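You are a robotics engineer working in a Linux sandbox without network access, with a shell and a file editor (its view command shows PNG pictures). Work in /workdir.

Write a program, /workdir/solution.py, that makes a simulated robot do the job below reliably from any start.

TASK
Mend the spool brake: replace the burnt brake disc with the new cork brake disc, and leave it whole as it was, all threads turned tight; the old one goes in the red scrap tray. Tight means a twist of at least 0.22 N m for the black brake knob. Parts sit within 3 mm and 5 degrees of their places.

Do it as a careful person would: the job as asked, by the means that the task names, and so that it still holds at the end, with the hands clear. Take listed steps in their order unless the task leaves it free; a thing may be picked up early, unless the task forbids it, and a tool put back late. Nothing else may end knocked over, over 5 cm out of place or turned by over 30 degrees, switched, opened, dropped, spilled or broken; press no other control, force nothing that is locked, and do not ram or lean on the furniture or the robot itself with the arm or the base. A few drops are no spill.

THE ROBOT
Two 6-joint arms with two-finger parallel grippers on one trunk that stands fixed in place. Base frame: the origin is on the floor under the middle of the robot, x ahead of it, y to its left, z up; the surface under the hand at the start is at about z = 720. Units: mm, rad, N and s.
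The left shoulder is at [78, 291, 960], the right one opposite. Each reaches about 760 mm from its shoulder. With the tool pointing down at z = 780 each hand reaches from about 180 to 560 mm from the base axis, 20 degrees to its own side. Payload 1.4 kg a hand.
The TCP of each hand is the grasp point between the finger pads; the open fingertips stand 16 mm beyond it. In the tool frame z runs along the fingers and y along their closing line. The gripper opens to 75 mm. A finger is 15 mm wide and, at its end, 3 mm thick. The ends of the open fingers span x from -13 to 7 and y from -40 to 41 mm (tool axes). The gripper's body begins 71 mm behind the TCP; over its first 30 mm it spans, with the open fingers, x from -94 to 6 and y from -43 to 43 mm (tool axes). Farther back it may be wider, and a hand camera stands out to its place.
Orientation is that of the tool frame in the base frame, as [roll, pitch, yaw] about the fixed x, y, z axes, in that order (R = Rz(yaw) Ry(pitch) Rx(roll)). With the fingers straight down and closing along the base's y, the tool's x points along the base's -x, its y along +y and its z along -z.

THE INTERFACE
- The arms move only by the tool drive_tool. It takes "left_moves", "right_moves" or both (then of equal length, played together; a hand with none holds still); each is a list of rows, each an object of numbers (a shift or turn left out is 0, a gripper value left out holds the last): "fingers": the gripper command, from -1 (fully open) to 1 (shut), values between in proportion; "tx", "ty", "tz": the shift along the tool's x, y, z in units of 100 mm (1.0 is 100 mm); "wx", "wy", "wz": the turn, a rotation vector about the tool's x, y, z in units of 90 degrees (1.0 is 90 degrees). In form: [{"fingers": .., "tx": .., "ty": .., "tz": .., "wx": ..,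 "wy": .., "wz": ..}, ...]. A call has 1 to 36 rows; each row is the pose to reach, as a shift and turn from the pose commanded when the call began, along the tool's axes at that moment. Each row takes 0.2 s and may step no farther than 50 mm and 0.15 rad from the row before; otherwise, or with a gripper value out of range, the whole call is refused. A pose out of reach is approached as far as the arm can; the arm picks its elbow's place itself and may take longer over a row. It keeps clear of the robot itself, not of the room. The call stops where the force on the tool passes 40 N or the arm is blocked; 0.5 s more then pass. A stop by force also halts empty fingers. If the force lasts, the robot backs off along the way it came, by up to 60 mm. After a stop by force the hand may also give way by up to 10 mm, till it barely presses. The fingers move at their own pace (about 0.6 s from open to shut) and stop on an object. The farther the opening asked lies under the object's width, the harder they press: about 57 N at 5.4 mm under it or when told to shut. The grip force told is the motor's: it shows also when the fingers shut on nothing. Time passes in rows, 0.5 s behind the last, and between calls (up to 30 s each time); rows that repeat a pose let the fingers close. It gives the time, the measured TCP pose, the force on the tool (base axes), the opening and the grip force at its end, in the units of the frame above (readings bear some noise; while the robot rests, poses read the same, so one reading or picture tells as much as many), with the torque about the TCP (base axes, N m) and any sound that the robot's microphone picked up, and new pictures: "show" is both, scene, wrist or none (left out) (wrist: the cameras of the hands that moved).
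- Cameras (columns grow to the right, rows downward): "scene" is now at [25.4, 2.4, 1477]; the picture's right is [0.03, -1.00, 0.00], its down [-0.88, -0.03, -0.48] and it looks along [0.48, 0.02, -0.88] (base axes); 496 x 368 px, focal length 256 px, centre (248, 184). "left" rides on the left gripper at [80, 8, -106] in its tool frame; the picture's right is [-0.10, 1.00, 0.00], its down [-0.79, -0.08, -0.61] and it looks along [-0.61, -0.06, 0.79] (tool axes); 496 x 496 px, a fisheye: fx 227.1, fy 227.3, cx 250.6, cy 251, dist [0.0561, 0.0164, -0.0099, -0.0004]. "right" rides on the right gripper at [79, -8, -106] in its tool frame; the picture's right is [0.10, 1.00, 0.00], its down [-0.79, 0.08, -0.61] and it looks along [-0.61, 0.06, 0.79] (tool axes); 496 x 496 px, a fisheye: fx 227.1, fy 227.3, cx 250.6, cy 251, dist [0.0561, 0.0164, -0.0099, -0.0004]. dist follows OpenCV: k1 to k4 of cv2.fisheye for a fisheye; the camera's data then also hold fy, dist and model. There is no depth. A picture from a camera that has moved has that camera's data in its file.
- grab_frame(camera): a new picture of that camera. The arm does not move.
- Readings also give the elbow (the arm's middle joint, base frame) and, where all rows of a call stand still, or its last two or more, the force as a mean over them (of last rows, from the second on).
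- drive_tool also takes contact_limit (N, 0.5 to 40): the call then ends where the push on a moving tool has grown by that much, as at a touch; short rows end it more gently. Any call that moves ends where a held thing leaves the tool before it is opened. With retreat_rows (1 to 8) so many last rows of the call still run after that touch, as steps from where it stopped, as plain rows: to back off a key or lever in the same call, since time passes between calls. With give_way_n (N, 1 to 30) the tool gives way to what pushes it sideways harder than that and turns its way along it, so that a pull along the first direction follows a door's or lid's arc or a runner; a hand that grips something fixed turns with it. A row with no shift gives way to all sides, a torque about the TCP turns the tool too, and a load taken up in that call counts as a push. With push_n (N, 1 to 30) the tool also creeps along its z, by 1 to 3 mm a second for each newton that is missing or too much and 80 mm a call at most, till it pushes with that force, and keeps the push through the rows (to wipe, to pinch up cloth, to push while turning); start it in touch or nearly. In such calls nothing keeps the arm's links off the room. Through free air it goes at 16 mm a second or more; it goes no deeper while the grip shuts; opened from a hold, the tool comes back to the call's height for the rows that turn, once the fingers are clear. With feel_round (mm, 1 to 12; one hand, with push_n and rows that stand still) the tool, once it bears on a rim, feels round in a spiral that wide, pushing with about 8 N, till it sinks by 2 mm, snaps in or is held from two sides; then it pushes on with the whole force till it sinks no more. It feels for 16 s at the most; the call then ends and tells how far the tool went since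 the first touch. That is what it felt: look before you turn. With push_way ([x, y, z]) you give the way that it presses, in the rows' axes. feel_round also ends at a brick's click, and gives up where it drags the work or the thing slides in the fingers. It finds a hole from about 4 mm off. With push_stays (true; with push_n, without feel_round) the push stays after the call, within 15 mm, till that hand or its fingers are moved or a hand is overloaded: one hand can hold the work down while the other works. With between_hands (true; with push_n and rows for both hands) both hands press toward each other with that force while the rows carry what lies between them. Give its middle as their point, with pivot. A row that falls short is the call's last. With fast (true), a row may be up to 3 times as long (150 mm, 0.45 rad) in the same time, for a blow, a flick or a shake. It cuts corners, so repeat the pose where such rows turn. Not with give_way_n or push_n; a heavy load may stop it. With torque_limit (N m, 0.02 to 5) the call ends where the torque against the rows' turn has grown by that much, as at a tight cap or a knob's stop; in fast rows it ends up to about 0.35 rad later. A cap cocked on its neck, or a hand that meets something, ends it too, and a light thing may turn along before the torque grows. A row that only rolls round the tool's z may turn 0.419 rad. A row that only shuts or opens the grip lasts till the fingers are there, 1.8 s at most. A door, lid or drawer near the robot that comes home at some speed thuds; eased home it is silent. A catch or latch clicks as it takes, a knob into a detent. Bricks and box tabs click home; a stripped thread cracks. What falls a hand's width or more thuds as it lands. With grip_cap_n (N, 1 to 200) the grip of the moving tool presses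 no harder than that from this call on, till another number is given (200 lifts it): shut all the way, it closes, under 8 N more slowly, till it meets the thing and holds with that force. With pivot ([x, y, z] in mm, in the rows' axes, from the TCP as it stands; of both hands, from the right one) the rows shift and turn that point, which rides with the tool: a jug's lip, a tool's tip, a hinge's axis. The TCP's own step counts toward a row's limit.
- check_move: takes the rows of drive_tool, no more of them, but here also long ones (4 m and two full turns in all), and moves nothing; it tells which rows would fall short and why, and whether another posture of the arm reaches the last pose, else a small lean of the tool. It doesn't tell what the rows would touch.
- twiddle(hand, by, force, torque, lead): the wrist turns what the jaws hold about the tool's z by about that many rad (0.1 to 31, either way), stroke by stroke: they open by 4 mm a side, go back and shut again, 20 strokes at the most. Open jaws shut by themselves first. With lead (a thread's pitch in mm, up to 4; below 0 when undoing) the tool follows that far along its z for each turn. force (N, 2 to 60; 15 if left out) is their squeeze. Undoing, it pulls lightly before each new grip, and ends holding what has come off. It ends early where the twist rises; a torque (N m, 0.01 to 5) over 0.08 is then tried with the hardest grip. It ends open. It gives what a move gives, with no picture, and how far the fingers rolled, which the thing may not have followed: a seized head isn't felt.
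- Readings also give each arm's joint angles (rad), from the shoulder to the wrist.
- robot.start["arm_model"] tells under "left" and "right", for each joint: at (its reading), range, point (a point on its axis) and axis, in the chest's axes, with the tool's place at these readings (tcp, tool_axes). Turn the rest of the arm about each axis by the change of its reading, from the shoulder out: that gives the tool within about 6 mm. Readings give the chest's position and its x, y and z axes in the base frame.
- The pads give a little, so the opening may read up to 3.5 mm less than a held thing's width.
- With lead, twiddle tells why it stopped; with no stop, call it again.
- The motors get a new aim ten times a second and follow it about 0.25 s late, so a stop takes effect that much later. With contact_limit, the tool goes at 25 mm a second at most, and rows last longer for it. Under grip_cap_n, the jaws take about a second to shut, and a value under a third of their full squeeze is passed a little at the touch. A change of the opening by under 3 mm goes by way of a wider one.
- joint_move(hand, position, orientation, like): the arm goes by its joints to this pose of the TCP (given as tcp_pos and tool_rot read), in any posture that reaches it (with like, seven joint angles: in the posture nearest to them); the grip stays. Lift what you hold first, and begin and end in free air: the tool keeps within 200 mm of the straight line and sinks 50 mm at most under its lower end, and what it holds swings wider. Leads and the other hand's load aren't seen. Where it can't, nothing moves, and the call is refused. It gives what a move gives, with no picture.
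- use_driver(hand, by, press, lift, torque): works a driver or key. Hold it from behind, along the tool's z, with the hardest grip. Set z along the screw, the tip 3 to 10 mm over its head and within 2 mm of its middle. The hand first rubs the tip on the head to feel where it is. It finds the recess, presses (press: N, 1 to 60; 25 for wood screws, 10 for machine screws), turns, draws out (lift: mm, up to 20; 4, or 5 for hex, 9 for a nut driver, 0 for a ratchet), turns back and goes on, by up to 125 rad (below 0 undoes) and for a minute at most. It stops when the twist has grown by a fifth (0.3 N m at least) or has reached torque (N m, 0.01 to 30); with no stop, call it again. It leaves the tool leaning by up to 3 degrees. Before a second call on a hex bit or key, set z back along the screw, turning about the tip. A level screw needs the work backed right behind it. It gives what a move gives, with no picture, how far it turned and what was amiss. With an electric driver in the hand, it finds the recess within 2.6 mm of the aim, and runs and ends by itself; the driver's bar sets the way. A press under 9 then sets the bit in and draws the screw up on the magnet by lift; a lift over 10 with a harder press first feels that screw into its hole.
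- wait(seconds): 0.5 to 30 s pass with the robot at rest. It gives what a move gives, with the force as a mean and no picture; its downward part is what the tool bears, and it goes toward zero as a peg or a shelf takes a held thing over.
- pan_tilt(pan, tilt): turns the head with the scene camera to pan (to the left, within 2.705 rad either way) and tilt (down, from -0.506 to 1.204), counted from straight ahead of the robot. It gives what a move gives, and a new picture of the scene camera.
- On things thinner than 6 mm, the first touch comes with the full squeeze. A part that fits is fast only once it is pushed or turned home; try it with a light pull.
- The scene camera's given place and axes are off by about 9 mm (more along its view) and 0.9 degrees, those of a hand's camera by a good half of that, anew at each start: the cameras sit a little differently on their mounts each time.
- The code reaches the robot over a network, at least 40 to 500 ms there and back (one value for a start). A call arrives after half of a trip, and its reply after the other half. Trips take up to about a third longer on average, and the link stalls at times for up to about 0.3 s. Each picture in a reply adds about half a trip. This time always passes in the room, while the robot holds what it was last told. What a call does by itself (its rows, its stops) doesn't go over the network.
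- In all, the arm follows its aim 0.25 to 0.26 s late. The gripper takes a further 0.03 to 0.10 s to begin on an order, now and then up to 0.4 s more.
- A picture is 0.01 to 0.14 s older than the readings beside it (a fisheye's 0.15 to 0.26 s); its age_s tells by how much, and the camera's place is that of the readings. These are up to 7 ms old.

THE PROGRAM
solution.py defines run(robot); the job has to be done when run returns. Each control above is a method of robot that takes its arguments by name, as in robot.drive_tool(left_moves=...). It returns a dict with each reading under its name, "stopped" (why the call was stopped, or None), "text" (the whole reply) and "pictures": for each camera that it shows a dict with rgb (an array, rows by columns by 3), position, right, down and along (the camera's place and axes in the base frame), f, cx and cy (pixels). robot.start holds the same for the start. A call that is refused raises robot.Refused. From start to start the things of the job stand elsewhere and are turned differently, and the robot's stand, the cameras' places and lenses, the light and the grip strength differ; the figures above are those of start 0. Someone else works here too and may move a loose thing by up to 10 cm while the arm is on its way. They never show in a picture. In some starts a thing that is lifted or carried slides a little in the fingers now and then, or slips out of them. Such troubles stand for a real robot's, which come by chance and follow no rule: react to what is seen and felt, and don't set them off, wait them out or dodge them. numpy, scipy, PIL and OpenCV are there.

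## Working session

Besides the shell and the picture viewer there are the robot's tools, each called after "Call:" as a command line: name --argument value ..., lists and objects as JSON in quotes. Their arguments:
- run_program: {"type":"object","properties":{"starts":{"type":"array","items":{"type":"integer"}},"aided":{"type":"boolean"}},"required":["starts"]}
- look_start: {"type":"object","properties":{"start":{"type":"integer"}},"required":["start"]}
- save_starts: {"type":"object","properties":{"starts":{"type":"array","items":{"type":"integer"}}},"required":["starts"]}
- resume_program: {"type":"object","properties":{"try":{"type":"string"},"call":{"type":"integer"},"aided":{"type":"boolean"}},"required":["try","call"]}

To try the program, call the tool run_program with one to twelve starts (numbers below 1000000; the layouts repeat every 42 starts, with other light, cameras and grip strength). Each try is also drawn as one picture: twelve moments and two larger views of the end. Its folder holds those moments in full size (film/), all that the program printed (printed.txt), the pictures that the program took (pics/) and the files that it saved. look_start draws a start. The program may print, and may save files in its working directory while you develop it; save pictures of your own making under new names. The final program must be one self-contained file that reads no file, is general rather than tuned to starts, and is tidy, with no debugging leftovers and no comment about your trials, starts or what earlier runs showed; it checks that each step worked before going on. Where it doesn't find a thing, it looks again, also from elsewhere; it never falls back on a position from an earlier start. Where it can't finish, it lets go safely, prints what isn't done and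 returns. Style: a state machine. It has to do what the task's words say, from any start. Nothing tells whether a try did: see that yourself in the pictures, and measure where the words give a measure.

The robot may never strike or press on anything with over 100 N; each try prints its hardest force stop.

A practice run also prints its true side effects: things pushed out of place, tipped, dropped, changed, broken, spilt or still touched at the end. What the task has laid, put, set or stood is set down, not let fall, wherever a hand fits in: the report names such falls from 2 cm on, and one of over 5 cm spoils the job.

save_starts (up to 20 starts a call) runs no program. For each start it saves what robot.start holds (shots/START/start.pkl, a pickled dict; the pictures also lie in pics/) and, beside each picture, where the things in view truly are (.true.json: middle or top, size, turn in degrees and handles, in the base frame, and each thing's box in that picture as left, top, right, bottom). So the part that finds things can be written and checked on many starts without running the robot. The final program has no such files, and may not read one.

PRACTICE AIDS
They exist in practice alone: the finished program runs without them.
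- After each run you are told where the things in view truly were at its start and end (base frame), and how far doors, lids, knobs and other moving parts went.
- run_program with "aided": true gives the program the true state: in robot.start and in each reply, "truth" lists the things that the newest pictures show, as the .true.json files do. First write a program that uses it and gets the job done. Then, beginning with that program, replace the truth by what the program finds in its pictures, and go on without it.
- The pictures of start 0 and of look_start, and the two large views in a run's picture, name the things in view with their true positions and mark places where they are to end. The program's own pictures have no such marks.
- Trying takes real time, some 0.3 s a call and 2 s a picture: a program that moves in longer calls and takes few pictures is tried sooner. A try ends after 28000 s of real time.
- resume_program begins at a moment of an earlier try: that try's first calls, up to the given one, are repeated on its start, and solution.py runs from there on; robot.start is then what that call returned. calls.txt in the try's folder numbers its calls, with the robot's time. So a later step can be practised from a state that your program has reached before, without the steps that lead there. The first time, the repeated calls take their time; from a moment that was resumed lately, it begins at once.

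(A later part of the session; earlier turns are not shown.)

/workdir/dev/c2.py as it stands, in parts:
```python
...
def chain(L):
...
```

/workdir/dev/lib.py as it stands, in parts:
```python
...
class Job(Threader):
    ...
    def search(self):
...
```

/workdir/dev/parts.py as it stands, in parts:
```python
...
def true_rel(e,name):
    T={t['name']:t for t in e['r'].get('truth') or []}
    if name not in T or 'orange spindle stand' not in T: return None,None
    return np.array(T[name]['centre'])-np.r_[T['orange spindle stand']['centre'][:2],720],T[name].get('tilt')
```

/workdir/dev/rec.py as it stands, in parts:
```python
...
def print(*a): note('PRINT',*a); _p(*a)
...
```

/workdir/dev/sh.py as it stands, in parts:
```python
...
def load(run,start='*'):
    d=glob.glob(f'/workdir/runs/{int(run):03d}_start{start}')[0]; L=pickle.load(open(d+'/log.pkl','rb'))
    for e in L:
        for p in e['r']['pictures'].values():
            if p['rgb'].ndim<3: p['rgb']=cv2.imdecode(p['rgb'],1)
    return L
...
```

View /workdir/dev/m.png

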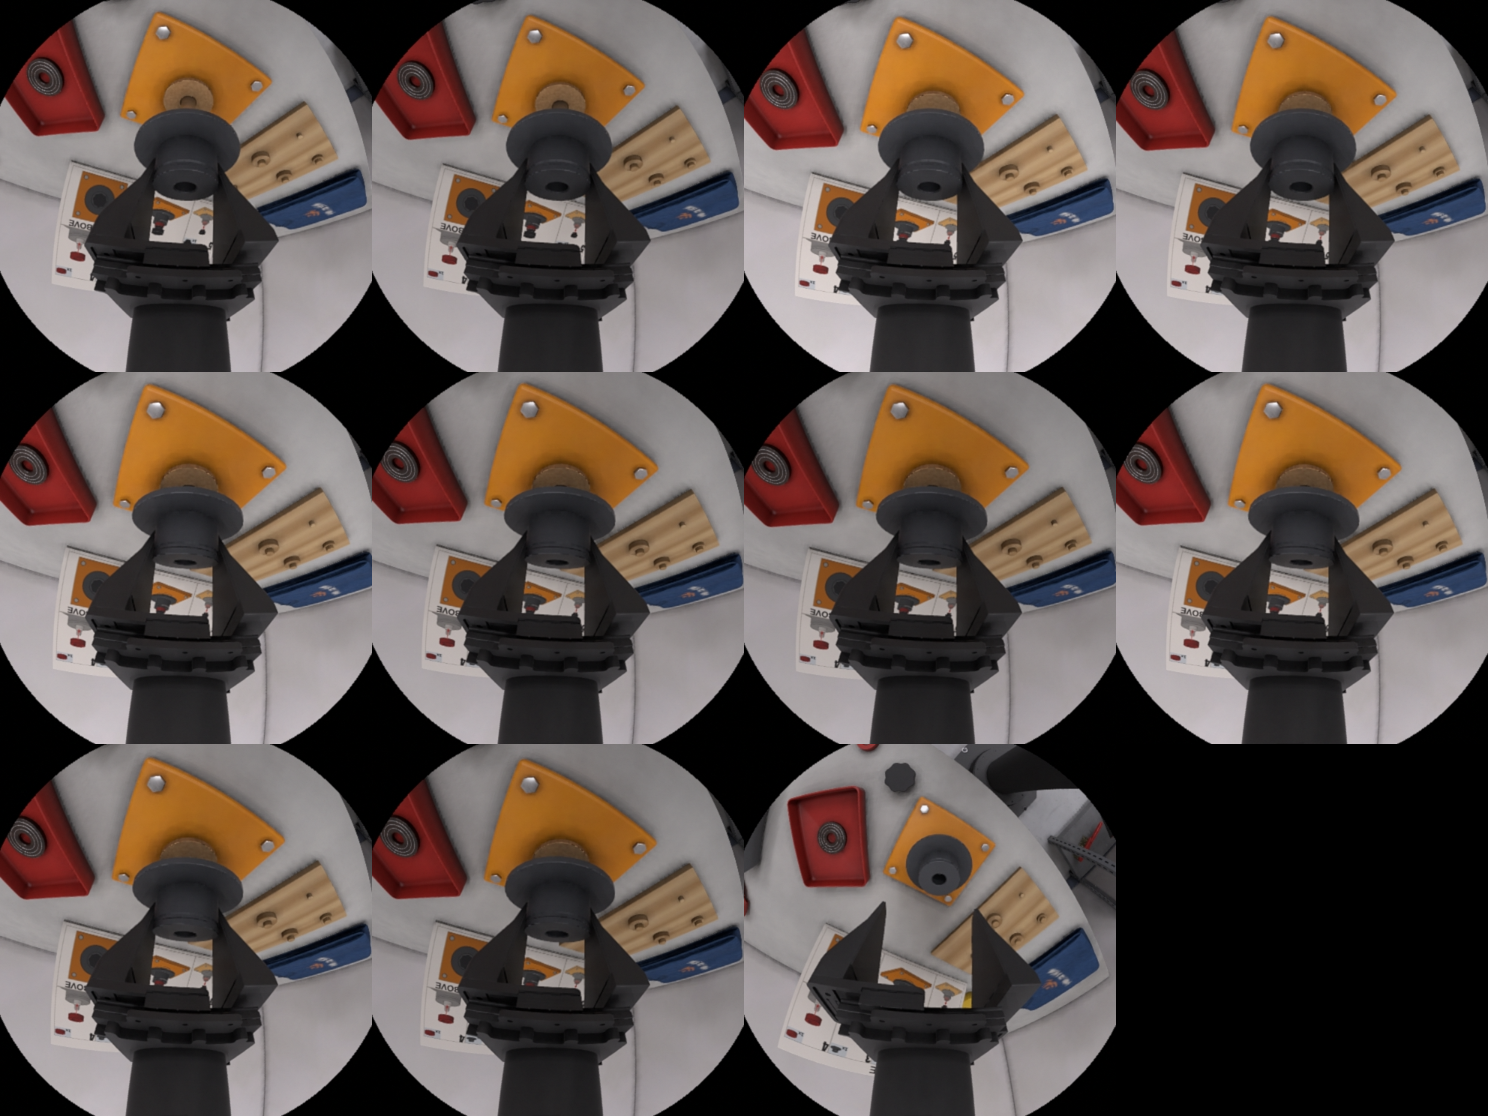

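```bash
cd /workdir && cat src/30_stand.py | head -60; cat dev/d6.py; sed -n 1,40p dev/parts.py; cat dev/c2.py | head -40
```

```text
# ---------------------------------------------------------------- finding the stand

TABLE = 720.0
PLATE_HALF, PLATE_HEIGHT, PLATE_BEVEL = 70.3, 12.0, 2.0
SPINDLE_TOP, THREAD_LENGTH = 81.0, 10.0
BOLTS = np.array([[x, y, 15.0] for x in (-55.7, 55.7) for y in (-55.7, 55.7)])


def slab_outline(eye, half, height, bevel, count=15):
    """Silhouette of a rectangular slab with rounded edges, seen from a point of its frame."""
    points, along, outward = [], [], []
    for side in range(4):
        normal, tangent = heading(side * np.pi / 2), heading((side + 1) * np.pi / 2)
        depth, length = half[side % 2], half[1 - side % 2] - 10
        core = normal * (depth - bevel) + UP * (bevel if eye @ normal > depth else height - bevel)
        out = unit(np.cross(tangent, core - eye))
        out *= np.sign(out @ normal)
        points.append(core + bevel * out + np.linspace(-length, length, count)[:, None] * tangent)
        along.append(np.tile(tangent, (count, 1)))
        outward.append(np.tile(out, (count, 1)))
    return np.vstack(points), np.vstack(along), np.vstack(outward)


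def find_bolt(view, point):
    """The pixel of a steel bolt head on the orange plate near a point (camera frame), or None."""
    pixel, radius = view.project(point), 8 * view.focal[0] / np.linalg.norm(point)
    span = int(radius + 5)
    offsets = np.stack(np.meshgrid(*[np.arange(-span, span + 1.0)] * 2), -1).reshape(-1, 2)
    distance = np.linalg.norm(offsets, axis=1)
    inner, rim = distance < radius + 1, (distance > radius + 1) & (distance < radius + 2.5)
    for _ in range(3):
        spots = pixel + offsets
        red, blue = (view.sample(view.rgb[..., k], spots) for k in (0, 2))
        colour = (red - blue) / (red + 1)
        plate = np.median(colour[rim])
        weight = np.clip((1 - colour[inner] / max(plate, 0.1)) * 2 - 0.4, 0, 1)
        if plate < 0.4 or weight.sum() < 0.25 * radius ** 2:
            return None
        pixel = weight @ spots[inner] / weight.sum()
    clear = view.shows(spots[rim]).all() and np.percentile(red[rim], 8) > 0.55 * np.median(red[rim])
    return pixel if clear else None


def fit_slab(view, frame, shape, image, floor, reaches=(24, 12, 6, 3, 3), bolts=()):
    """A slab's pose in the camera's frame, and how many outline points on each side bear it out.

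    Bolt heads on it count mostly across the picture, as their flanks blur them the other way."""
    guess = inverse(view.frame) @ frame
    spread = np.array([15, 15, 8, 0.05, 0.05, 0.1])
    change = np.zeros(6)
    for reach in reaches:
        seen = guess @ nudge(change)
        points, along, outward = slab_outline(inverse(seen)[:3, 3], *shape)
        axes = seen[:3, :3].T
        pixels, normals = view.normals(carry(seen, points), along @ axes, outward @ axes)
        spots, good = view.edges(image, pixels, normals, reach, floor)
        good &= view.shows(spots + 2 * normals) & view.shows(spots - 2 * normals)
        good &= view.sample(view.bright, spots + 3 * normals) > 0.4 * np.median(view.bright)
from parts import *
import sys
def restore(run,s,at=None):
    L=load(run,s); S=pickle.load(open(glob.glob(f'/workdir/runs/{int(run):03d}_start{s}')[0]+'/snap.pkl','rb'))
    k=max(i for i in S if at is None or i<=at); d=S[k]; J=Job(Fake(L[0]['r'])); B=J.bench
    sc=[e for e in L if e['call']=='pan_tilt'][-1]; v=View(sc['r']['pictures']['scene']); B.plan=Plan(v,MIDDLE,560,TABLE,4.0); n=B.plan.seen.size
    B.bare=np.unpackbits(d['bare'])[:n].reshape(B.plan.seen.shape)>0; B.clutter=np.unpackbits(d['clutter'])[:n].reshape(B.plan.seen.shape)>0
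    for sl,f in zip((B.stand,B.tray,B.board),d['slabs']): sl.frame=f
    for h,x in zip(J.hands,d['hands']):
        for a,b in x.items(): setattr(h,a,b if b.ndim else b.item())
    look=lambda n:None if n is None else J.hands[n=='right'] if n in('left','right') else getattr(B,n)
    for p,(b,l,m) in zip(B.parts,d['parts']): p.base,p.local,p.missing=look(b),l,m
    J.hand=look(d['hand']); J.surveyed=True
    return J,L
def chart(J,part=None):
    B=J.bench; im=np.clip(B.plan.rgb*170,0,255).astype(np.uint8); im[B.bare,1]=np.minimum(255,im[B.bare,1].astype(int)+40); im=cv2.resize(im,None,fx=2,fy=2)
    px=lambda p:tuple(int(x) for x in ((np.array(p[:2])-B.plan.points[0,0,:2])/2)[::-1])
    for p in B.parts: cv2.circle(im,px(p.frame[:3,3]),int(p.radius/2),(0,0,255),1)
    for h in J.hands:
        for r in (500,600): cv2.circle(im,px(h.arm.points[0]),r//2,(255,0,255),1)
    for c,f in B.spots(part or B.bush): cv2.circle(im,px(f[:3,3]),2,(255,255,0),-1)
    return np.ascontiguousarray(im[::-1,::-1][60:440,30:530])
if __name__=='__main__':
    mont([chart(restore(17,85,67)[0]),chart(restore(17,87,99)[0]),chart(restore(17,86,69)[0])],3)
from sh import *
B=Bench(); knob,bush,hub,burnt,cork=B.parts; stand,tray,board=B.stand,B.tray,B.board
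def draw(v,part,F,sc=3,half=60,gain=1.6):
    if part.wave:
        g=inverse(v.frame)@F
        c,_=max((fit_outline(v,part,g,s,[1e-3]*3+[1e-5]*2,(4,3,3)) for s in (0,.26,-.26)),key=lambda x:x[1]); F=placed(F,c)
    seen=inverse(v.frame)@F; p,_,cr=part.outline(inverse(seen)[:3,3]); px=v.pixels(carry(F,p)); sh=v.shows(px)
    return zoom(v.rgb,px.mean(0),half,sc,[(px[sh&~cr],(0,255,0)),(px[sh&cr],(0,160,255)),(px[~sh],(255,0,255))],gain=gain)
def truth(L):
    T={}
    for e in L:
        for t in e['r'].get('truth') or []: T.setdefault(t['name'],t)
    return T
class Fake:
    def __init__(s,start): s.start=start
def cview(e,held=True):
    """view corrected by the stand, with the held part hidden in a copy"""
    v=hview(e); T=v.frame@inverse(e['mount'])
    for P in B.parts:
        p=e['parts'].get(P.name)
        if p is not None and e['width']<70 and np.linalg.norm(p[:3,3]-T[:3,3])<40: P.put(None,p); P.hide(v)
    seen=fit_stand(v,e['stand'])
    if seen is None: return None,None
    w=hview(e); D=e['stand']@inverse(seen)@inverse(w.frame); w.frame=e['stand']@inverse(seen); return w,D
def true_rel(e,name):
    T={t['name']:t for t in e['r'].get('truth') or []}
    if name not in T or 'orange spindle stand' not in T: return None,None
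    return np.array(T[name]['centre'])-np.r_[T['orange spindle stand']['centre'][:2],720],T[name].get('tilt')
from sh import *
def reading(r,side): return pose(r[side+'_tcp_pos'],Rotation.from_euler('xyz',r[side+'_tool_rot']).as_matrix())
def rowpose(w): return pose([100*w.get(k,0) for k in ('tx','ty','tz')],turn(np.array([w.get(k,0) for k in ('wx','wy','wz')])*90*DEG))
def chain(L):
    cmd={s:reading(L[0]['r'],s) for s in ('left','right')}; out=[]
    for i,e in enumerate(L):
        for s in cmd:
            rows=e['kw'].get(s+'_moves')
            if not rows: continue
            old=cmd[s]; path=[old@rowpose(w) for w in rows]; r=reading(e['r'],s); cmd[s]=r if e['r']['stopped'] else path[-1]
            out.append(dict(i=i,side=s,c0=old,c1=cmd[s],r0=reading(L[i-1]['r'],s),r1=r,path=path,stop=e['r']['stopped'],w=e['r'][s+'_width'],F=np.array(e['r'][s+'_ft_force'])))
    return out
if __name__=='__main__':
    np.set_printoptions(precision=1,suppress=True,linewidth=200,sign=' ',floatmode='fixed')
    S=[]
    for s in (42,51,64,75):
        for d in chain(load(14,s)):
            y=0.0; p=d['c1'][:3,3]; b=np.arctan2(p[1]-(291 if d['side']=='left' else -291),p[0]-78); R=turn(-b*UP)
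            dc=R@(d['c1'][:3,3]-d['c0'][:3,3]); dr=R@(d['r1'][:3,3]-d['r0'][:3,3]); l0=R@(d['c0'][:3,3]-d['r0'][:3,3]); l1=R@(d['c1'][:3,3]-d['r1'][:3,3])
            ac=R@turn_vector(d['c1'][:3,:3]@d['c0'][:3,:3].T)/DEG; a0=R@turn_vector(d['c0'][:3,:3]@d['r0'][:3,:3].T)/DEG; a1=R@turn_vector(d['c1'][:3,:3]@d['r1'][:3,:3].T)/DEG
            if d['stop'] or np.linalg.norm(d['F'])>3 or len(d['path'])>8: continue
            S.append(np.r_[dc,dr,l0,l1,ac,a0,a1,s,d['i']])
    S=np.array(S); small=(np.linalg.norm(S[:,:3],axis=1)<7)&(np.linalg.norm(S[:,:3],axis=1)>.3)
    print(small.sum())
    for r in S[small][:40]: print(int(r[-2]),int(r[-1]),'dc',r[:3],'dr',r[3:6],'l0',r[6:9],'l1',r[9:12],'| ac',r[12:15],'a0',r[15:18],'a1',r[18:21])
    for name,m in (('small',small),('down',(S[:,2]<-9)&(np.linalg.norm(S[:,:2],axis=1)<7)),('up',(S[:,2]>9)&(np.linalg.norm(S[:,:2],axis=1)<7))):
        print(name,m.sum(),'l1 mean',S[m,9:12].mean(0),'sd',S[m,9:12].std(0),'sd(l1-l0)',(S[m,9:12]-S[m,6:9]).std(0),'a1',S[m,18:21].mean(0),S[m,18:21].std(0),'sd(a1-a0)',(S[m,18:21]-S[m,15:18]).std(0))
```

```bash
cd /workdir && grep -H "left the tool\|not between the fingers" runs/0{17,18,19,20,21,22,24,25}*/out.txt | grep TROUBLE | cut -c1-150; echo; grep -H " load " runs/0{17,18,19,20,21,22,24,25}*/out.txt | awk '{for(i=1;i<=NF;i++) if($i ~ /^q[01]\./){q=substr($i,2)+0; if(q<0.75) print}}' | grep -v 025_start134 | cut -c1-170 | head -50
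```

```text
runs/017_start90/out.txt: 63  249 TROUBLE stopped in row 13 (right hand): the held thing left the tool; the commanded pose is now the measured one
runs/020_start106/out.txt:125  426 TROUBLE the hub is not between the fingers
runs/021_start115/out.txt: 82  289 TROUBLE the hub is not between the fingers
runs/022_start115/out.txt: 93  315 TROUBLE stopped in row 9 (right hand): the held thing left the tool; the commanded pose is now the measured one
runs/025_start134/out.txt:124  413 TROUBLE stopped in row 8 (left hand): the held thing left the tool; the commanded pose is now the measured one

runs/017_start84/out.txt:149  442    load knob q0.58 w 41.8 [ 1.7 -0.4 21.8] 12.1 at [ 0.5  1.9 92.3] TRUE [3, 5, 92] t1 y151
runs/017_start85/out.txt: 73  291    load bush q0.35 w 30.4 [ 8.9  0.  22.7] 35.0 at [-2.   2.7 97.1] TRUE [-2, 2, 97] t1 y-99
runs/017_start85/out.txt: 74  296    load bush q0.35 w 30.4 [ 8.9  0.  22.7] 35.0 at [143.7  29.9  50.1] TRUE [143, 27, 50] t1 y-87
runs/017_start89/out.txt:155  477    load knob q0.73 w 41.8 [ 0.9  0.2 24. ] 12.1 at [ 0.1 -0.2 85.8] TRUE [0, -3, 87] t2 y-60
runs/017_start90/out.txt:103  357    load cork disc q0.69 w 52.8 [ 2.8 -0.7 16. ] 31.1 at [ -1.3   4.  103.6] TRUE [5, 7, 92] t2 y-121
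runs/017_start90/out.txt:104  360    load cork disc q0.74 w 52.8 [ 2.8 -0.7 16.1] 30.9 at [ 1.  -2.7 92.1] TRUE [3, -1, 91] t1 y-121
runs/017_start90/out.txt:105  363    load cork disc q0.72 w 52.8 [ 2.9 -0.7 16. ] 31.0 at [-2.   0.6 87.3] TRUE [0, 2, 87] t1 y-120
runs/017_start90/out.txt:106  366    load cork disc q0.73 w 52.8 [ 2.6 -0.7 16.3] 30.9 at [ 2.  -1.  95.1] TRUE [2, -1, 94] t1 y-120
runs/017_start90/out.txt:107  369    load cork disc q0.73 w 52.8 [ 2.8 -0.7 16.1] 31.0 at [-0.7  0.3 91.3] TRUE [0, 1, 91] t1 y-120
runs/017_start91/out.txt:154  500    load knob q0.73 w 42.0 [ 5.1  0.2 25.5] 13.0 at [ 0.9  0.4 85.5] TRUE [1, 1, 87] t2 y-39
runs/019_start101/out.txt:115  391    load cork disc q0.74 w 53.7 [ 3.5 -0.2 16.2] 35.1 at [-53.  309.9  52.6] TRUE [-54, 314, 50] t1 y-91
runs/019_start101/out.txt:117  398    load cork disc q0.70 w 53.7 [ 3.5 -0.2 16.5] 36.3 at [-2.  -1.3 90.4] TRUE [-2, -2, 88] t1 y-117
runs/019_start101/out.txt:118  401    load cork disc q0.70 w 53.7 [ 3.5 -0.2 16.5] 36.2 at [-0.6  0.7 86.9] TRUE [1, 2, 86] t1 y-116
runs/019_start101/out.txt:119  404    load cork disc q0.72 w 53.7 [ 3.2 -0.2 17. ] 35.9 at [ 2.5 -1.9 98.5] TRUE [4, -1, 98] t1 y-116
runs/019_start101/out.txt:120  406    load cork disc q0.68 w 53.7 [ 3.5 -0.2 16.6] 36.1 at [-0.4  1.1 89.1] TRUE [1, 2, 88] t1 y-116
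runs/019_start101/out.txt:186  567    load knob q0.74 w 41.7 [ 3.5 -0.2 24.2] 12.7 at [-1.6  1.1 86.1] TRUE [3, -2, 85] t1 y-103
runs/019_start85/out.txt:160  517    load knob q0.71 w 41.6 [ 3.6  0.1 26.2] 6.9 at [-5.   0.5 92.2] TRUE [-8, 4, 91] t1 y-151
runs/019_start85/out.txt:163  527    load knob q0.73 w 41.6 [ 3.5 -0.1 26.5] 7.0 at [-0.2  1.7 89.2] TRUE [1, -1, 88] t0 y-107
runs/019_start87/out.txt: 97  347    load burnt disc q0.71 w 54.1 [4.4 1.7 8.4] 12.3 at [  -9.1 -223.9   57.3] TRUE [-7, -218, 51] t1 y-81
runs/019_start87/out.txt:110  383    load cork disc q0.61 w 53.2 [ 4.8  0.  15.9] 35.0 at [-40.9 289.3  41.4] TRUE [-31, 281, 48] t1 y-93
runs/019_start87/out.txt:111  388    load cork disc q0.51 w 53.2 [ 3.  -0.2 17.9] 36.7 at [  2.4  -0.8 103.7] TRUE [4, -3, 110] t2 y-176
runs/019_start87/out.txt:112  391    load cork disc q0.71 w 53.2 [ 1.9 -0.4 19.9] 35.8 at [-0.3 -0.4 84.1] TRUE [-2, 0, 84] t1 y-177
runs/019_start87/out.txt:113  394    load cork disc q0.53 w 53.2 [ 2.7 -0.3 18.2] 36.5 at [ 0.7 -1.7 99.7] TRUE [2, -2, 100] t0 y-177
runs/019_start87/out.txt:114  397    load cork disc q0.72 w 53.2 [ 2.5 -0.3 18.7] 36.2 at [ 0.  -0.2 89.1] TRUE [-1, -1, 89] t0 y-177
runs/019_start87/out.txt:165  525    load knob q0.69 w 41.8 [ 5.   0.4 24.1] 12.9 at [ 0.7  2.  87.7] TRUE [0, -4, 87] t1 y-49
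runs/019_start87/out.txt:166  528    load knob q0.68 w 41.8 [ 4.7  0.4 24.4] 12.8 at [ 0.5  0.2 85.1] TRUE [1, -2, 85] t2 y-49
runs/019_start87/out.txt:167  532    load knob q0.70 w 41.8 [ 4.5  0.4 24.7] 12.7 at [-0.4  0.3 83.6] TRUE [-1, 0, 84] t2 y-49
runs/019_start92/out.txt: 87  308    load hub q0.71 w 47.6 [ 8.9 -0.2 30.1] 23.7 at [-4.3  3.5 91.3] TRUE [-5, 3, 91] t2 y-73
runs/019_start93/out.txt:109  381    load cork disc q0.44 w 53.3 [ 2.4  0.3 15.6] 28.7 at [ 23.6 282.8  66.3] TRUE [24, 277, 46] t1 y-101
runs/019_start93/out.txt:110  385    load cork disc q0.48 w 53.3 [ 2.   0.  16.7] 29.5 at [ 1.7  1.3 99.4] TRUE [-3, 0, 90] t2 y-63
runs/019_start93/out.txt:111  388    load cork disc q0.69 w 53.3 [ 2.4 -0.2 16.1] 30.6 at [ 1.4 -1.2 93.5] TRUE [0, -1, 94] t1 y-62
runs/019_start93/out.txt:112  391    load cork disc q0.71 w 53.3 [ 2.7  0.1 15.5] 30.4 at [-0.3 -1.3 91.1] TRUE [-1, -1, 91] t1 y-62
runs/019_start94/out.txt:164  520    load knob q0.73 w 42.1 [ 2.3 -0.1 23.8] 13.1 at [ 1.   0.2 84.5] TRUE [1, -2, 84] t1 y-85
runs/019_start95/out.txt:111  377    load cork disc q0.68 w 54.6 [ 0.3  0.  17.6] 30.9 at [ -0.2   2.  102. ] TRUE [-1, 4, 103] t0 y-122
runs/019_start95/out.txt:112  379    load cork disc q0.68 w 54.6 [ 0.  -0.1 18.2] 30.7 at [ 0.8 -0.2 91.1] TRUE [0, 0, 91] t1 y-123
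runs/019_start95/out.txt:163  501    load knob q0.54 w 42.0 [ 5.5 -0.1 25.3] 25.2 at [ 0.7 -1.  99.6] TRUE [4, 2, 100] t1 y-179
runs/019_start96/out.txt: 93  357    load burnt disc q0.58 w 54.4 [ 0.5  0.1 17.6] 33.5 at [ 204.1 -109.9   55.6] TRUE [202, -109, 55] t2 y-13
runs/019_start96/out.txt:153  522    load knob q0.70 w 41.9 [ 2.8 -0.2 25.7] 11.9 at [ 0.9  1.5 93.4] TRUE [5, 2, 93] t1 y-94
runs/019_start98/out.txt:110  385    load cork disc q0.68 w 53.4 [ 1.2 -0.  18.8] 7.6 at [-125.9  258.8   46.9] TRUE [-120, 250, 46] t1 y-89
runs/019_start98/out.txt:111  390    load cork disc q0.74 w 53.4 [ 2.2  0.1 16.8] 8.8 at [ -3.4  -0.1 100.6] TRUE [-3, 0, 101] t2 y-139
runs/019_start99/out.txt: 95  325    load burnt disc q0.61 w 54.3 [ 7.4 -0.4 15. ] 34.5 at [ 168.4 -119.9   53.1] TRUE [170, -118, 51] t1 y-52
runs/019_start99/out.txt:157  470    load knob q0.68 w 42.1 [ 2.9 -0.3 25.4] 11.2 at [-0.2  1.5 93.2] TRUE [1, 4, 93] t2 y-128
runs/019_start99/out.txt:161  481    load knob q0.74 w 42.1 [ 3.1 -0.3 25.3] 11.2 at [ 0.7  0.  84.4] TRUE [1, -1, 85] t2 y-37
runs/020_start102/out.txt: 63  252    load knob q0.60 w 42.1 [ 6.9  0.2 20.1] 24.1 at [-137.2   64.2   47.4] TRUE [-135, 67, 48] t1 y-98
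runs/020_start102/out.txt:110  400    load cork disc q0.73 w 54.8 [ 1.  -0.1 17.5] 29.3 at [  0.4  -0.8 103.1] TRUE [-2, -1, 103] t1 y-121
runs/020_start102/out.txt:111  402    load cork disc q0.70 w 54.8 [ 0.4 -0.2 18.5] 28.9 at [-0.4 -1.7 90.1] TRUE [-4, -3, 90] t1 y-122
runs/020_start102/out.txt:112  405    load cork disc q0.70 w 54.8 [ 1.7 -0.2 16.8] 30.1 at [ 0.9 -1.9 95.8] TRUE [0, -3, 95] t1 y-122
runs/020_start102/out.txt:113  408    load cork disc q0.65 w 54.8 [ 1.  -0.2 17.8] 29.5 at [ 0.1  0.3 87.6] TRUE [-2, 0, 87] t1 y-122
runs/020_start102/out.txt:114  411    load cork disc q0.67 w 54.8 [ 1.7 -0.1 16.8] 30.1 at [ 0.   1.3 93.7] TRUE [0, 0, 93] t1 y-121
runs/020_start102/out.txt:160  527    load knob q0.73 w 42.1 [ 4.7  0.  24.7] 24.9 at [-127.1   69.    28.2] TRUE [-129, 70, 29] t0 y-99
```

```bash
cd /workdir/dev && cat sh.py | head -40; cat > g1.py <<'E'
from parts import *
from c2 import chain
import re,sys
np.set_printoptions(precision=1,suppress=True,linewidth=200)
N={'bush':'red spring bush','hub':'grey spool hub','cork':'new cork brake disc'}
tot={}
for d in sorted(sum((glob.glob(f'/workdir/runs/{int(r):03d}_*') for r in sys.argv[1:]),[])):
    lines=open(d+'/out.txt').read().split('\n'); run,s=re.findall(r'(\d+)_start(\d+)',d)[0]; L=None; last=None
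    for l in lines:
        if 'home miss' in l: last=int(l.split()[0])
        if ' load ' in l: lean=re.findall(r'\] (-?[\d.]+) at',l)[0]
        m=re.search(r'  lower (\w+)|TROUBLE the (\w+).* does not slide',l)
        if m:
            name=m.group(1) or m.group(2); end=int(l.split()[0]); n=end-last; tot.setdefault(name,[]).append(n)
            if n>{'bush':2,'hub':4,'cork':4}[name] or m.group(2):
                if L is None: L=load(int(run),int(s)); C={c['i']:c for c in chain(L)}
                out=[]
                for i in range(last,end+1):
                    r,t=true_rel(L[i],N[name]); h={'bush':6,'hub':18,'cork':3}[name]
                    out.append('(%d,%d,%d t%d F%d)'%(*(r-[0,0,h]),t,np.linalg.norm(C[i]['F'])) if r is not None else '(F%d)'%np.linalg.norm(C[i]['F']))
                print(run,s,last,name,lean,'FAIL' if m.group(2) else '',' '.join(out))
for k,v in tot.items(): print(k,np.bincount(v))
E
python3 g1.py 19 20 21 22 24 25
```

```text
from lib import *
import pickle,json
from vis import mont,zoom
np.set_printoptions(precision=2,suppress=True,linewidth=200)
def shot(s):
    d=pickle.load(open(f'/workdir/shots/{s}/start.pkl','rb')); T={}
    for c in ('scene','left','right'):
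        for t in json.load(open(f'/workdir/shots/{s}/pics/000_{c}.true.json'))['things']: T[t['name']]=t
    return d,T
def up(a): return np.ascontiguousarray(np.clip(a[::-1,::-1]*170,0,255).astype(np.uint8))
import glob
def load(run,start='*'):
    d=glob.glob(f'/workdir/runs/{int(run):03d}_start{start}')[0]; L=pickle.load(open(d+'/log.pkl','rb'))
    for e in L:
        for p in e['r']['pictures'].values():
            if p['rgb'].ndim<3: p['rgb']=cv2.imdecode(p['rgb'],1)
    return L
def hview(e):
    v=View(e['r']['pictures'][e['side']],e['frame']); hide_fingers(v,e['mount'],e['width']); return v
019 100 139 bush 12.6  (0,-2,91 t0 F1) (2,2,72 t1 F2) (0,1,66 t0 F3) (-1,0,60 t0 F4)
019 101 120 cork 36.1  (1,2,88 t1 F1) (2,2,73 t1 F0) (2,0,67 t1 F7) (1,-1,66 t1 F10) (0,0,30 t1 F3) (1,0,26 t1 F4) (1,0,18 t1 F3)
019 101 137 hub 12.7 FAIL (5,3,90 t3 F2) (7,2,81 t3 F4) (7,2,81 t2 F10) (7,2,81 t3 F10) (7,2,81 t2 F11) (7,2,81 t3 F10)
019 101 153 hub 12.7  (6,2,93 t3 F0) (3,1,70 t4 F2) (1,0,53 t4 F0) (1,0,52 t4 F5) (1,0,46 t3 F8) (1,0,43 t2 F9) (1,0,24 t1 F6)
019 85 146 bush 23.1  (-1,0,91 t0 F1) (-1,-1,70 t1 F1) (0,0,65 t1 F1) (0,0,60 t1 F3)
019 92 111 cork 24.7  (-1,0,91 t1 F1) (1,-2,73 t1 F0) (1,-1,67 t1 F3) (0,1,32 t2 F6) (0,1,27 t2 F0) (0,1,18 t1 F0)
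019 92 130 hub 24.2  (3,1,92 t2 F1) (3,-3,77 t2 F2) (1,-1,67 t2 F3) (1,-1,66 t2 F9) (0,0,39 t2 F1) (0,0,24 t1 F4)
019 92 146 bush 29.1  (0,0,91 t1 F1) (1,-1,72 t0 F0) (1,0,68 t1 F3) (1,0,67 t1 F4) (0,1,60 t0 F5)
020 102 128 hub 17.8  (-1,-1,90 t1 F1) (2,-1,72 t1 F0) (1,0,53 t0 F1) (0,0,32 t1 F2) (0,0,31 t1 F2) (0,0,24 t1 F3)
020 102 147 bush 25.2  (3,-1,91 t0 F1) (-1,1,71 t1 F1) (0,0,67 t1 F3) (1,0,60 t1 F5)
020 104 114 cork 31.5  (2,-1,90 t0 F1) (2,-1,69 t0 F0) (2,-1,69 t1 F9) (1,-1,68 t2 F16) (0,0,39 t2 F1) (0,0,19 t2 F6)
020 106 111 cork 30.2  (0,0,91 t1 F0) (2,0,72 t0 F1) (1,0,67 t1 F7) (0,0,31 t2 F2) (1,0,23 t2 F1) (0,0,19 t3 F3)
020 107 137 bush 12.8  (1,0,90 t1 F0) (0,0,70 t1 F1) (0,0,64 t1 F3) (0,0,60 t0 F10)
020 110 110 cork 19.7  (0,-2,90 t1 F0) (1,-2,71 t1 F0) (1,-2,67 t1 F7) (0,0,31 t2 F1) (0,-1,21 t1 F0) (0,-1,18 t1 F2)
020 113 145 bush 24.6  (-2,0,87 t1 F1) (1,0,69 t1 F0) (1,0,67 t1 F5) (0,0,60 t1 F6)
021 114 111 cork 30.9  (1,-2,91 t1 F0) (2,-3,72 t0 F0) (2,-3,69 t0 F8) (1,-2,68 t1 F11) (1,0,67 t1 F13) (0,1,28 t2 F3) (0,0,25 t1 F1) (0,1,18 t1 F3)
021 117 107 cork -21.4  (0,0,88 t6 F0) (0,1,68 t7 F0) (0,0,48 t7 F0) (0,0,29 t7 F0) (0,0,20 t7 F3) (0,0,20 t6 F5)
021 118 141 bush 25.3  (0,-2,90 t2 F1) (-2,0,68 t1 F1) (0,-1,67 t1 F5) (0,0,60 t1 F6)
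021 119 143 bush 17.4  (-1,-2,91 t0 F1) (1,0,72 t0 F0) (2,0,68 t0 F4) (1,0,67 t0 F7) (0,1,60 t1 F5)
021 120 111 cork 25.5  (0,1,91 t1 F0) (2,0,70 t1 F1) (1,0,67 t2 F9) (0,1,32 t2 F1) (0,1,20 t2 F1) (0,1,19 t2 F4)
021 121 167 cork 33.6 FAIL (2,-2,88 t0 F3) (2,-3,70 t0 F2) (2,-2,70 t1 F8) (2,-2,69 t0 F12) (2,-1,68 t1 F11) (1,-1,67 t1 F12)
021 121 211 cork 35.3 FAIL (-1,-3,86 t1 F1) (1,-3,69 t1 F2) (1,-3,69 t1 F9) (1,-2,68 t0 F12) (1,-2,67 t1 F13) (0,0,66 t1 F14)
021 123 135 cork 37.8 FAIL (0,-4,88 t1 F0) (0,-4,70 t1 F1) (0,-4,69 t1 F7) (1,-2,68 t1 F13) (1,-2,68 t1 F13) (1,0,67 t1 F13)
022 115 148 bush 12.4  (-3,-1,92 t1 F1) (0,1,74 t1 F0) (-1,1,67 t1 F3) (-1,0,60 t1 F7)
022 121 108 cork 31.3  (2,-3,90 t1 F0) (0,-4,71 t0 F1) (0,-3,70 t1 F7) (1,-2,68 t1 F10) (0,-1,67 t1 F10) (-1,0,26 t2 F2) (0,-1,20 t1 F0) (0,-1,18 t0 F3)
022 123 117 cork 35.1  (-2,0,89 t1 F1) (0,-2,68 t0 F1) (0,-2,68 t1 F9) (1,-1,67 t0 F11) (-1,0,26 t1 F0) (0,0,25 t0 F1) (0,0,18 t0 F4)
022 123 150 bush 18.1  (-1,-1,88 t1 F2) (1,0,70 t1 F1) (1,0,67 t1 F3) (0,0,67 t1 F7) (0,0,60 t1 F6)
024 1035 150 bush 29.8  (-1,-2,91 t1 F2) (0,-1,74 t0 F0) (2,1,69 t1 F4) (2,1,68 t1 F8) (0,1,67 t1 F8) (0,0,60 t1 F6)
025 126 118 cork 13.6  (0,0,88 t1 F1) (2,-1,69 t0 F1) (1,-1,68 t0 F8) (0,0,28 t0 F1) (0,0,22 t0 F0) (0,0,18 t0 F2)
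025 126 144 hub 12.5  (0,0,90 t1 F1) (-1,0,71 t1 F1) (0,0,53 t1 F0) (0,0,34 t1 F1) (0,0,28 t1 F0) (0,0,24 t1 F5)
025 126 163 bush 12.1  (1,1,89 t1 F0) (2,1,68 t1 F1) (1,0,67 t1 F5) (1,0,60 t0 F6)
025 127 116 cork 13.3  (-2,0,88 t1 F0) (0,-2,69 t0 F0) (0,-1,66 t0 F8) (-1,0,30 t1 F3) (-1,0,23 t1 F0) (0,0,18 t1 F2)
025 128 128 hub 24.3 FAIL (-1,0,89 t0 F0) (1,0,69 t1 F1) (1,0,67 t0 F10) (2,1,59 t13 F16) (3,1,59 t13 F18) (3,1,59 t13 F18) (3,1,59 t13 F16) (2,1,59 t12 F13) (2,1,58 t11 F15)
025 129 115 cork 35.5  (0,-1,89 t1 F1) (0,-1,68 t1 F0) (1,-1,67 t1 F8) (0,0,67 t1 F12) (0,1,26 t1 F3) (0,0,21 t0 F1) (0,0,19 t0 F2)
025 129 147 bush 18.4  (-1,0,90 t0 F0) (-1,1,69 t0 F4) (0,1,66 t0 F1) (0,1,60 t1 F5)
025 131 112 cork 18.8  (2,0,93 t1 F1) (3,-1,71 t1 F0) (2,-1,68 t1 F5) (0,0,31 t1 F2) (1,0,24 t1 F3) (0,0,18 t1 F2)
025 131 147 bush 13.0  (-1,1,90 t1 F0) (0,1,70 t1 F1) (0,1,67 t1 F3) (1,-1,60 t1 F6)
025 132 109 cork 30.8  (1,1,91 t1 F3) (2,1,72 t1 F1) (2,0,68 t1 F5) (1,0,66 t3 F10) (0,0,26 t1 F3) (0,0,23 t1 F2) (0,0,20 t2 F3)
025 132 143 bush 12.2  (-2,1,90 t0 F0) (0,2,72 t1 F0) (0,0,67 t1 F4) (0,0,60 t0 F5)
025 137 150 bush 24.6  (1,1,89 t1 F0) (0,3,69 t0 F1) (1,0,67 t0 F3) (0,0,60 t0 F5)
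cork [ 0  0  0  0 33 12  4  2]
hub [ 0  0  0  0 43  4  1  0  1]
bush [ 0  0 31 12  3  1]
```

```bash
cd /workdir && awk '$1>=122 && $1<=140' runs/025_start126/out.txt | cut -c1-170; echo; awk '$1>=156 && $1<=182' runs/025_start131/out.txt | cut -c1-170; echo; awk '$1>=58 && $1<=70' runs/017_start90/out.txt | cut -c1-170
```

```text
123  405   lower cork disc [-1.   0.8 18.9] F [-1.   1.6  2.2] TRUE [0, 0, 18] t0 y-129
126  410   let go cork disc TRUE [0, 0, 18] t0 y-129
126  410   seated cork disc True q0.74 TRUE [0, 0, 18] t0 y-129
126  410 STATE fit_hub
127  414    part hub q0.21 [-169.4  -67.4    1.1] slant 1.3 TRUE [-176, -56, 0] t0 y-149
128  417    part hub q0.08 [-194.4  -58.    -0. ] slant 1.3 TRUE [-185, -52, 0] t0 y-149
129  428    part hub q1.00 [-193.8  -52.3   -3.7] slant 1.3 TRUE [-185, -52, 0] t0 y-149
130  433    part hub q0.99 [-194.5  -56.7    1.8] slant 1.3 TRUE [-185, -52, 0] t0 y-149
130  433 TROUBLE the hand does not get over the hub
132  437 STATE fit_hub
134  452    part hub q1.00 [-184.2  -47.1   -1.4] slant 1.6 TRUE [-185, -52, 0] t0 y-149
135  455    part hub q1.00 [-184.3  -51.6    0.7] slant 0.6 TRUE [-185, -52, 0] t0 y-149
135  455  route hub right lean 13.0 cost 3 veer 24 to [408.6  10.6] off [-14.   20.3   4.3] [ 2.5 -2.2 -4.2] mount True
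136  457    part hub q1.00 [-183.4  -51.4    0. ] slant 0.8 TRUE [-185, -52, 0] t0 y-149
136  457   home miss [ 0.1 -1.2  0.6] F [-1.1  1.4 -0.4] lag [-0.6  0.3 -0. ]
137  459    part hub q0.98 [-184.4  -51.     0.2] slant 0.8 TRUE [-185, -52, 0] t0 y-149
138  462    part hub q0.97 [-185.3  -50.3    0.1] slant 0.8 TRUE [-185, -52, 0] t0 y-149
138  462   home miss [-0.4  0.5  1.9] F [-0.4 -0.3  0.8] lag [-0.4 -0.7 -1.3]
140  465    load hub q0.97 w 48.8 [ 4.2  0.2 29. ] 12.7 at [-186.6  -53.9   30.2] TRUE [-187, -54, 30] t1 y-149

156  486    part knob q0.92 [ 84.8 -97.7   1. ] slant 2.2 TRUE [82, -92, 0] t0 y-105
156  486   home miss [ 0.5  0.  -0.8] F [0.8 0.6 0.2] lag [-2.7  0.9 -4.3]
157  489    part knob q0.92 [ 84.4 -97.3   1.1] slant 1.9 TRUE [82, -92, 0] t0 y-105
157  489   home miss [-1.6  0.1  1. ] F [-0.2  0.   0.7] lag [-3.9  0.8 -3.4]
159  493    load knob q0.93 w 41.8 [ 3.9  0.3 22.3] 12.7 at [ 80.  -99.6  28.5] TRUE [77, -93, 27] t1 y-105
160  496    load knob q0.82 w 41.8 [ 4.3  0.3 21.8] 13.1 at [-0.8 -3.7 97.9] TRUE [1, -4, 96] t1 y-89
161  499    load knob q0.80 w 41.8 [ 4.7  0.2 21.4] 13.4 at [ 1.5  0.4 98.7] TRUE [4, -3, 97] t1 y-44
162  503    load knob q0.82 w 41.8 [ 4.5  0.2 21.6] 13.3 at [-0.8  0.4 93. ] TRUE [-2, 4, 91] t1 y-88
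163  507    load knob q0.94 w 41.8 [ 3.9  0.4 22.3] 13.0 at [ 0.1  2.3 96.3] TRUE [1, 6, 95] t0 y-133
165  512    load knob q0.81 w 41.8 [ 3.8  0.3 22.5] 12.8 at [ 0.3  2.3 89.7] TRUE [-1, -4, 89] t1 y-44
166  515    load knob q0.81 w 41.8 [ 4.9  0.1 21.3] 13.6 at [-0.9 -2.2 84.6] TRUE [0, -3, 83] t1 y-44
167  518    load knob q0.75 w 41.8 [ 4.3  0.1 21.9] 13.2 at [ 4.   0.1 86.1] TRUE [4, 0, 85] t1 y-44
168  521    load knob q0.74 w 41.8 [ 4.   0.1 22.2] 13.0 at [-3.4  0.7 84. ] TRUE [-4, 0, 83] t1 y-43
168  521   home miss [ 3.5 -0.3  0.8] F [-0.4 -0.5  1.5] lag [-1.5  0.7 -2.2]
168  521 TROUBLE the knob does not line up with the spindle
171  526 STATE fit_knob
172  529    load knob q0.90 w 41.8 [ 3.7  0.4 22.5] 12.7 at [-0.7  0.4 99.6] TRUE [-3, 5, 98] t1 y-88
173  533    load knob q0.85 w 41.8 [ 4.4  0.2 21.8] 13.2 at [ 2.2 -1.7 96.3] TRUE [4, -5, 95] t2 y-44
174  537    load knob q0.83 w 41.8 [ 4.   0.4 22.1] 12.9 at [-1.1 -0.8 93.2] TRUE [-2, 1, 91] t1 y-88
175  541    load knob q0.91 w 41.7 [ 4.2  0.4 22. ] 13.3 at [-1.2  1.1 97.3] TRUE [0, 5, 96] t0 y-134
177  546    load knob q0.83 w 41.7 [ 3.9  0.3 22.4] 12.9 at [-1.   1.6 85.9] TRUE [-2, -5, 85] t2 y-44
178  548    load knob q0.73 w 41.7 [ 4.3  0.2 22. ] 13.2 at [ 1.8 -1.6 86.1] TRUE [2, -3, 85] t1 y-44
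179  551    load knob q0.77 w 41.7 [ 4.   0.3 22.2] 13.1 at [ 0.6  1.5 85. ] TRUE [1, 1, 84] t1 y-44
180  554    load knob q0.74 w 41.7 [ 4.   0.3 22.3] 13.0 at [-1.2 -0.5 85.2] TRUE [-1, -1, 84] t1 y-44
180  554   home miss [ 1.4  0.6 -0.1] F [0.4 0.4 0.8] lag [-1.3  1.4 -2.3]

 61  243   lifts True F [-0.5  0.3 -1.4]
 62  244    load knob q0.84 w 42.1 [ 2.1  0.6 22.3] 11.8 at [-1.5  1.9 97.7] TRUE [-1, 2, 97] t1 y-102
 62  244 STATE park_knob
 63  249    stopped: stopped in row 13 (right hand): the held thing left the tool; the commanded pose is now the measured one
 63  249    text: heard: thud
 63  249 TROUBLE stopped in row 13 (right hand): the held thing left the tool; the commanded pose is now the measured one
 65  253 STATE search
 66  255 STATE park_bush
 67  259  route bush right lean 13.0 cost 10 veer 0 to [ 298. -248.] off [-12.7   2.9   1.7] [-1.3 -0.2  0.4] mount True
 69  264   home miss [-2.1 -0.7 -1.4] F [0.6 0.1 0.5] lag [-1.8 -2.  -4.6]
```

```bash
cd /workdir && cat src/20_view.py | sed -n '/^def hand_points/,/^def fit_mount/p' | head -60; sed -n 60,100p src/30_stand.py
```

```text
def hand_points(opening):
    """Points that span the fingers, the gripper's body and the camera, in tool axes."""
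    finger = np.array([[7, 1, 18.5], [-7, 1, 17], [6, 8, -10], [-25, 6, -10], [6, 17, -32],
                       [-48, 10, -30], [6, 26, -55], [-70, 12, -58]])
    body = [[x, y, -71] for x in (-94, -44, 6) for y in (-55, -20, 20, 55)]
    camera = [[x, y, z] for x in (40, 66, 94) for y in (-22, 0, 22) for z in (-96, -118)]
    return np.vstack([finger_corners(finger, opening, side) for side in (-1, 1)] + [body, camera])
        good &= view.sample(view.bright, spots + 3 * normals) > 0.4 * np.median(view.bright)
        heads = [(bolt, find_bolt(view, carry(seen, bolt))) for bolt in bolts if reach < 6]

        def misfit(values):
            moved = guess @ nudge(values)
            outline = ((view.project(carry(moved, points)) - spots) * normals).sum(1)[good]
            marks = [(view.project(carry(moved, bolt)) - pixel) * [1.4, 0.4]
                     for bolt, pixel in heads if pixel is not None]
            return np.concatenate([outline] + marks)

        change = robust_fit(misfit, change, spread, max(0.5, reach / 5))
    good[good] = np.abs(misfit(change)[:good.sum()]) < 0.8
    return guess @ nudge(change), good.reshape(4, -1).sum(1)


def fit_stand(view, frame, reaches=(24, 12, 6, 3, 3)):
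    """The stand's pose in the camera's frame, or None."""
    shape = ((PLATE_HALF, PLATE_HALF), PLATE_HEIGHT, PLATE_BEVEL)
    image = view.rgb[..., 2] - view.rgb[..., 0]
    seen, support = fit_slab(view, frame, shape, image, 7, reaches, BOLTS)
    return seen if support.sum() >= 24 and np.sort(support)[1] >= 4 else None
```

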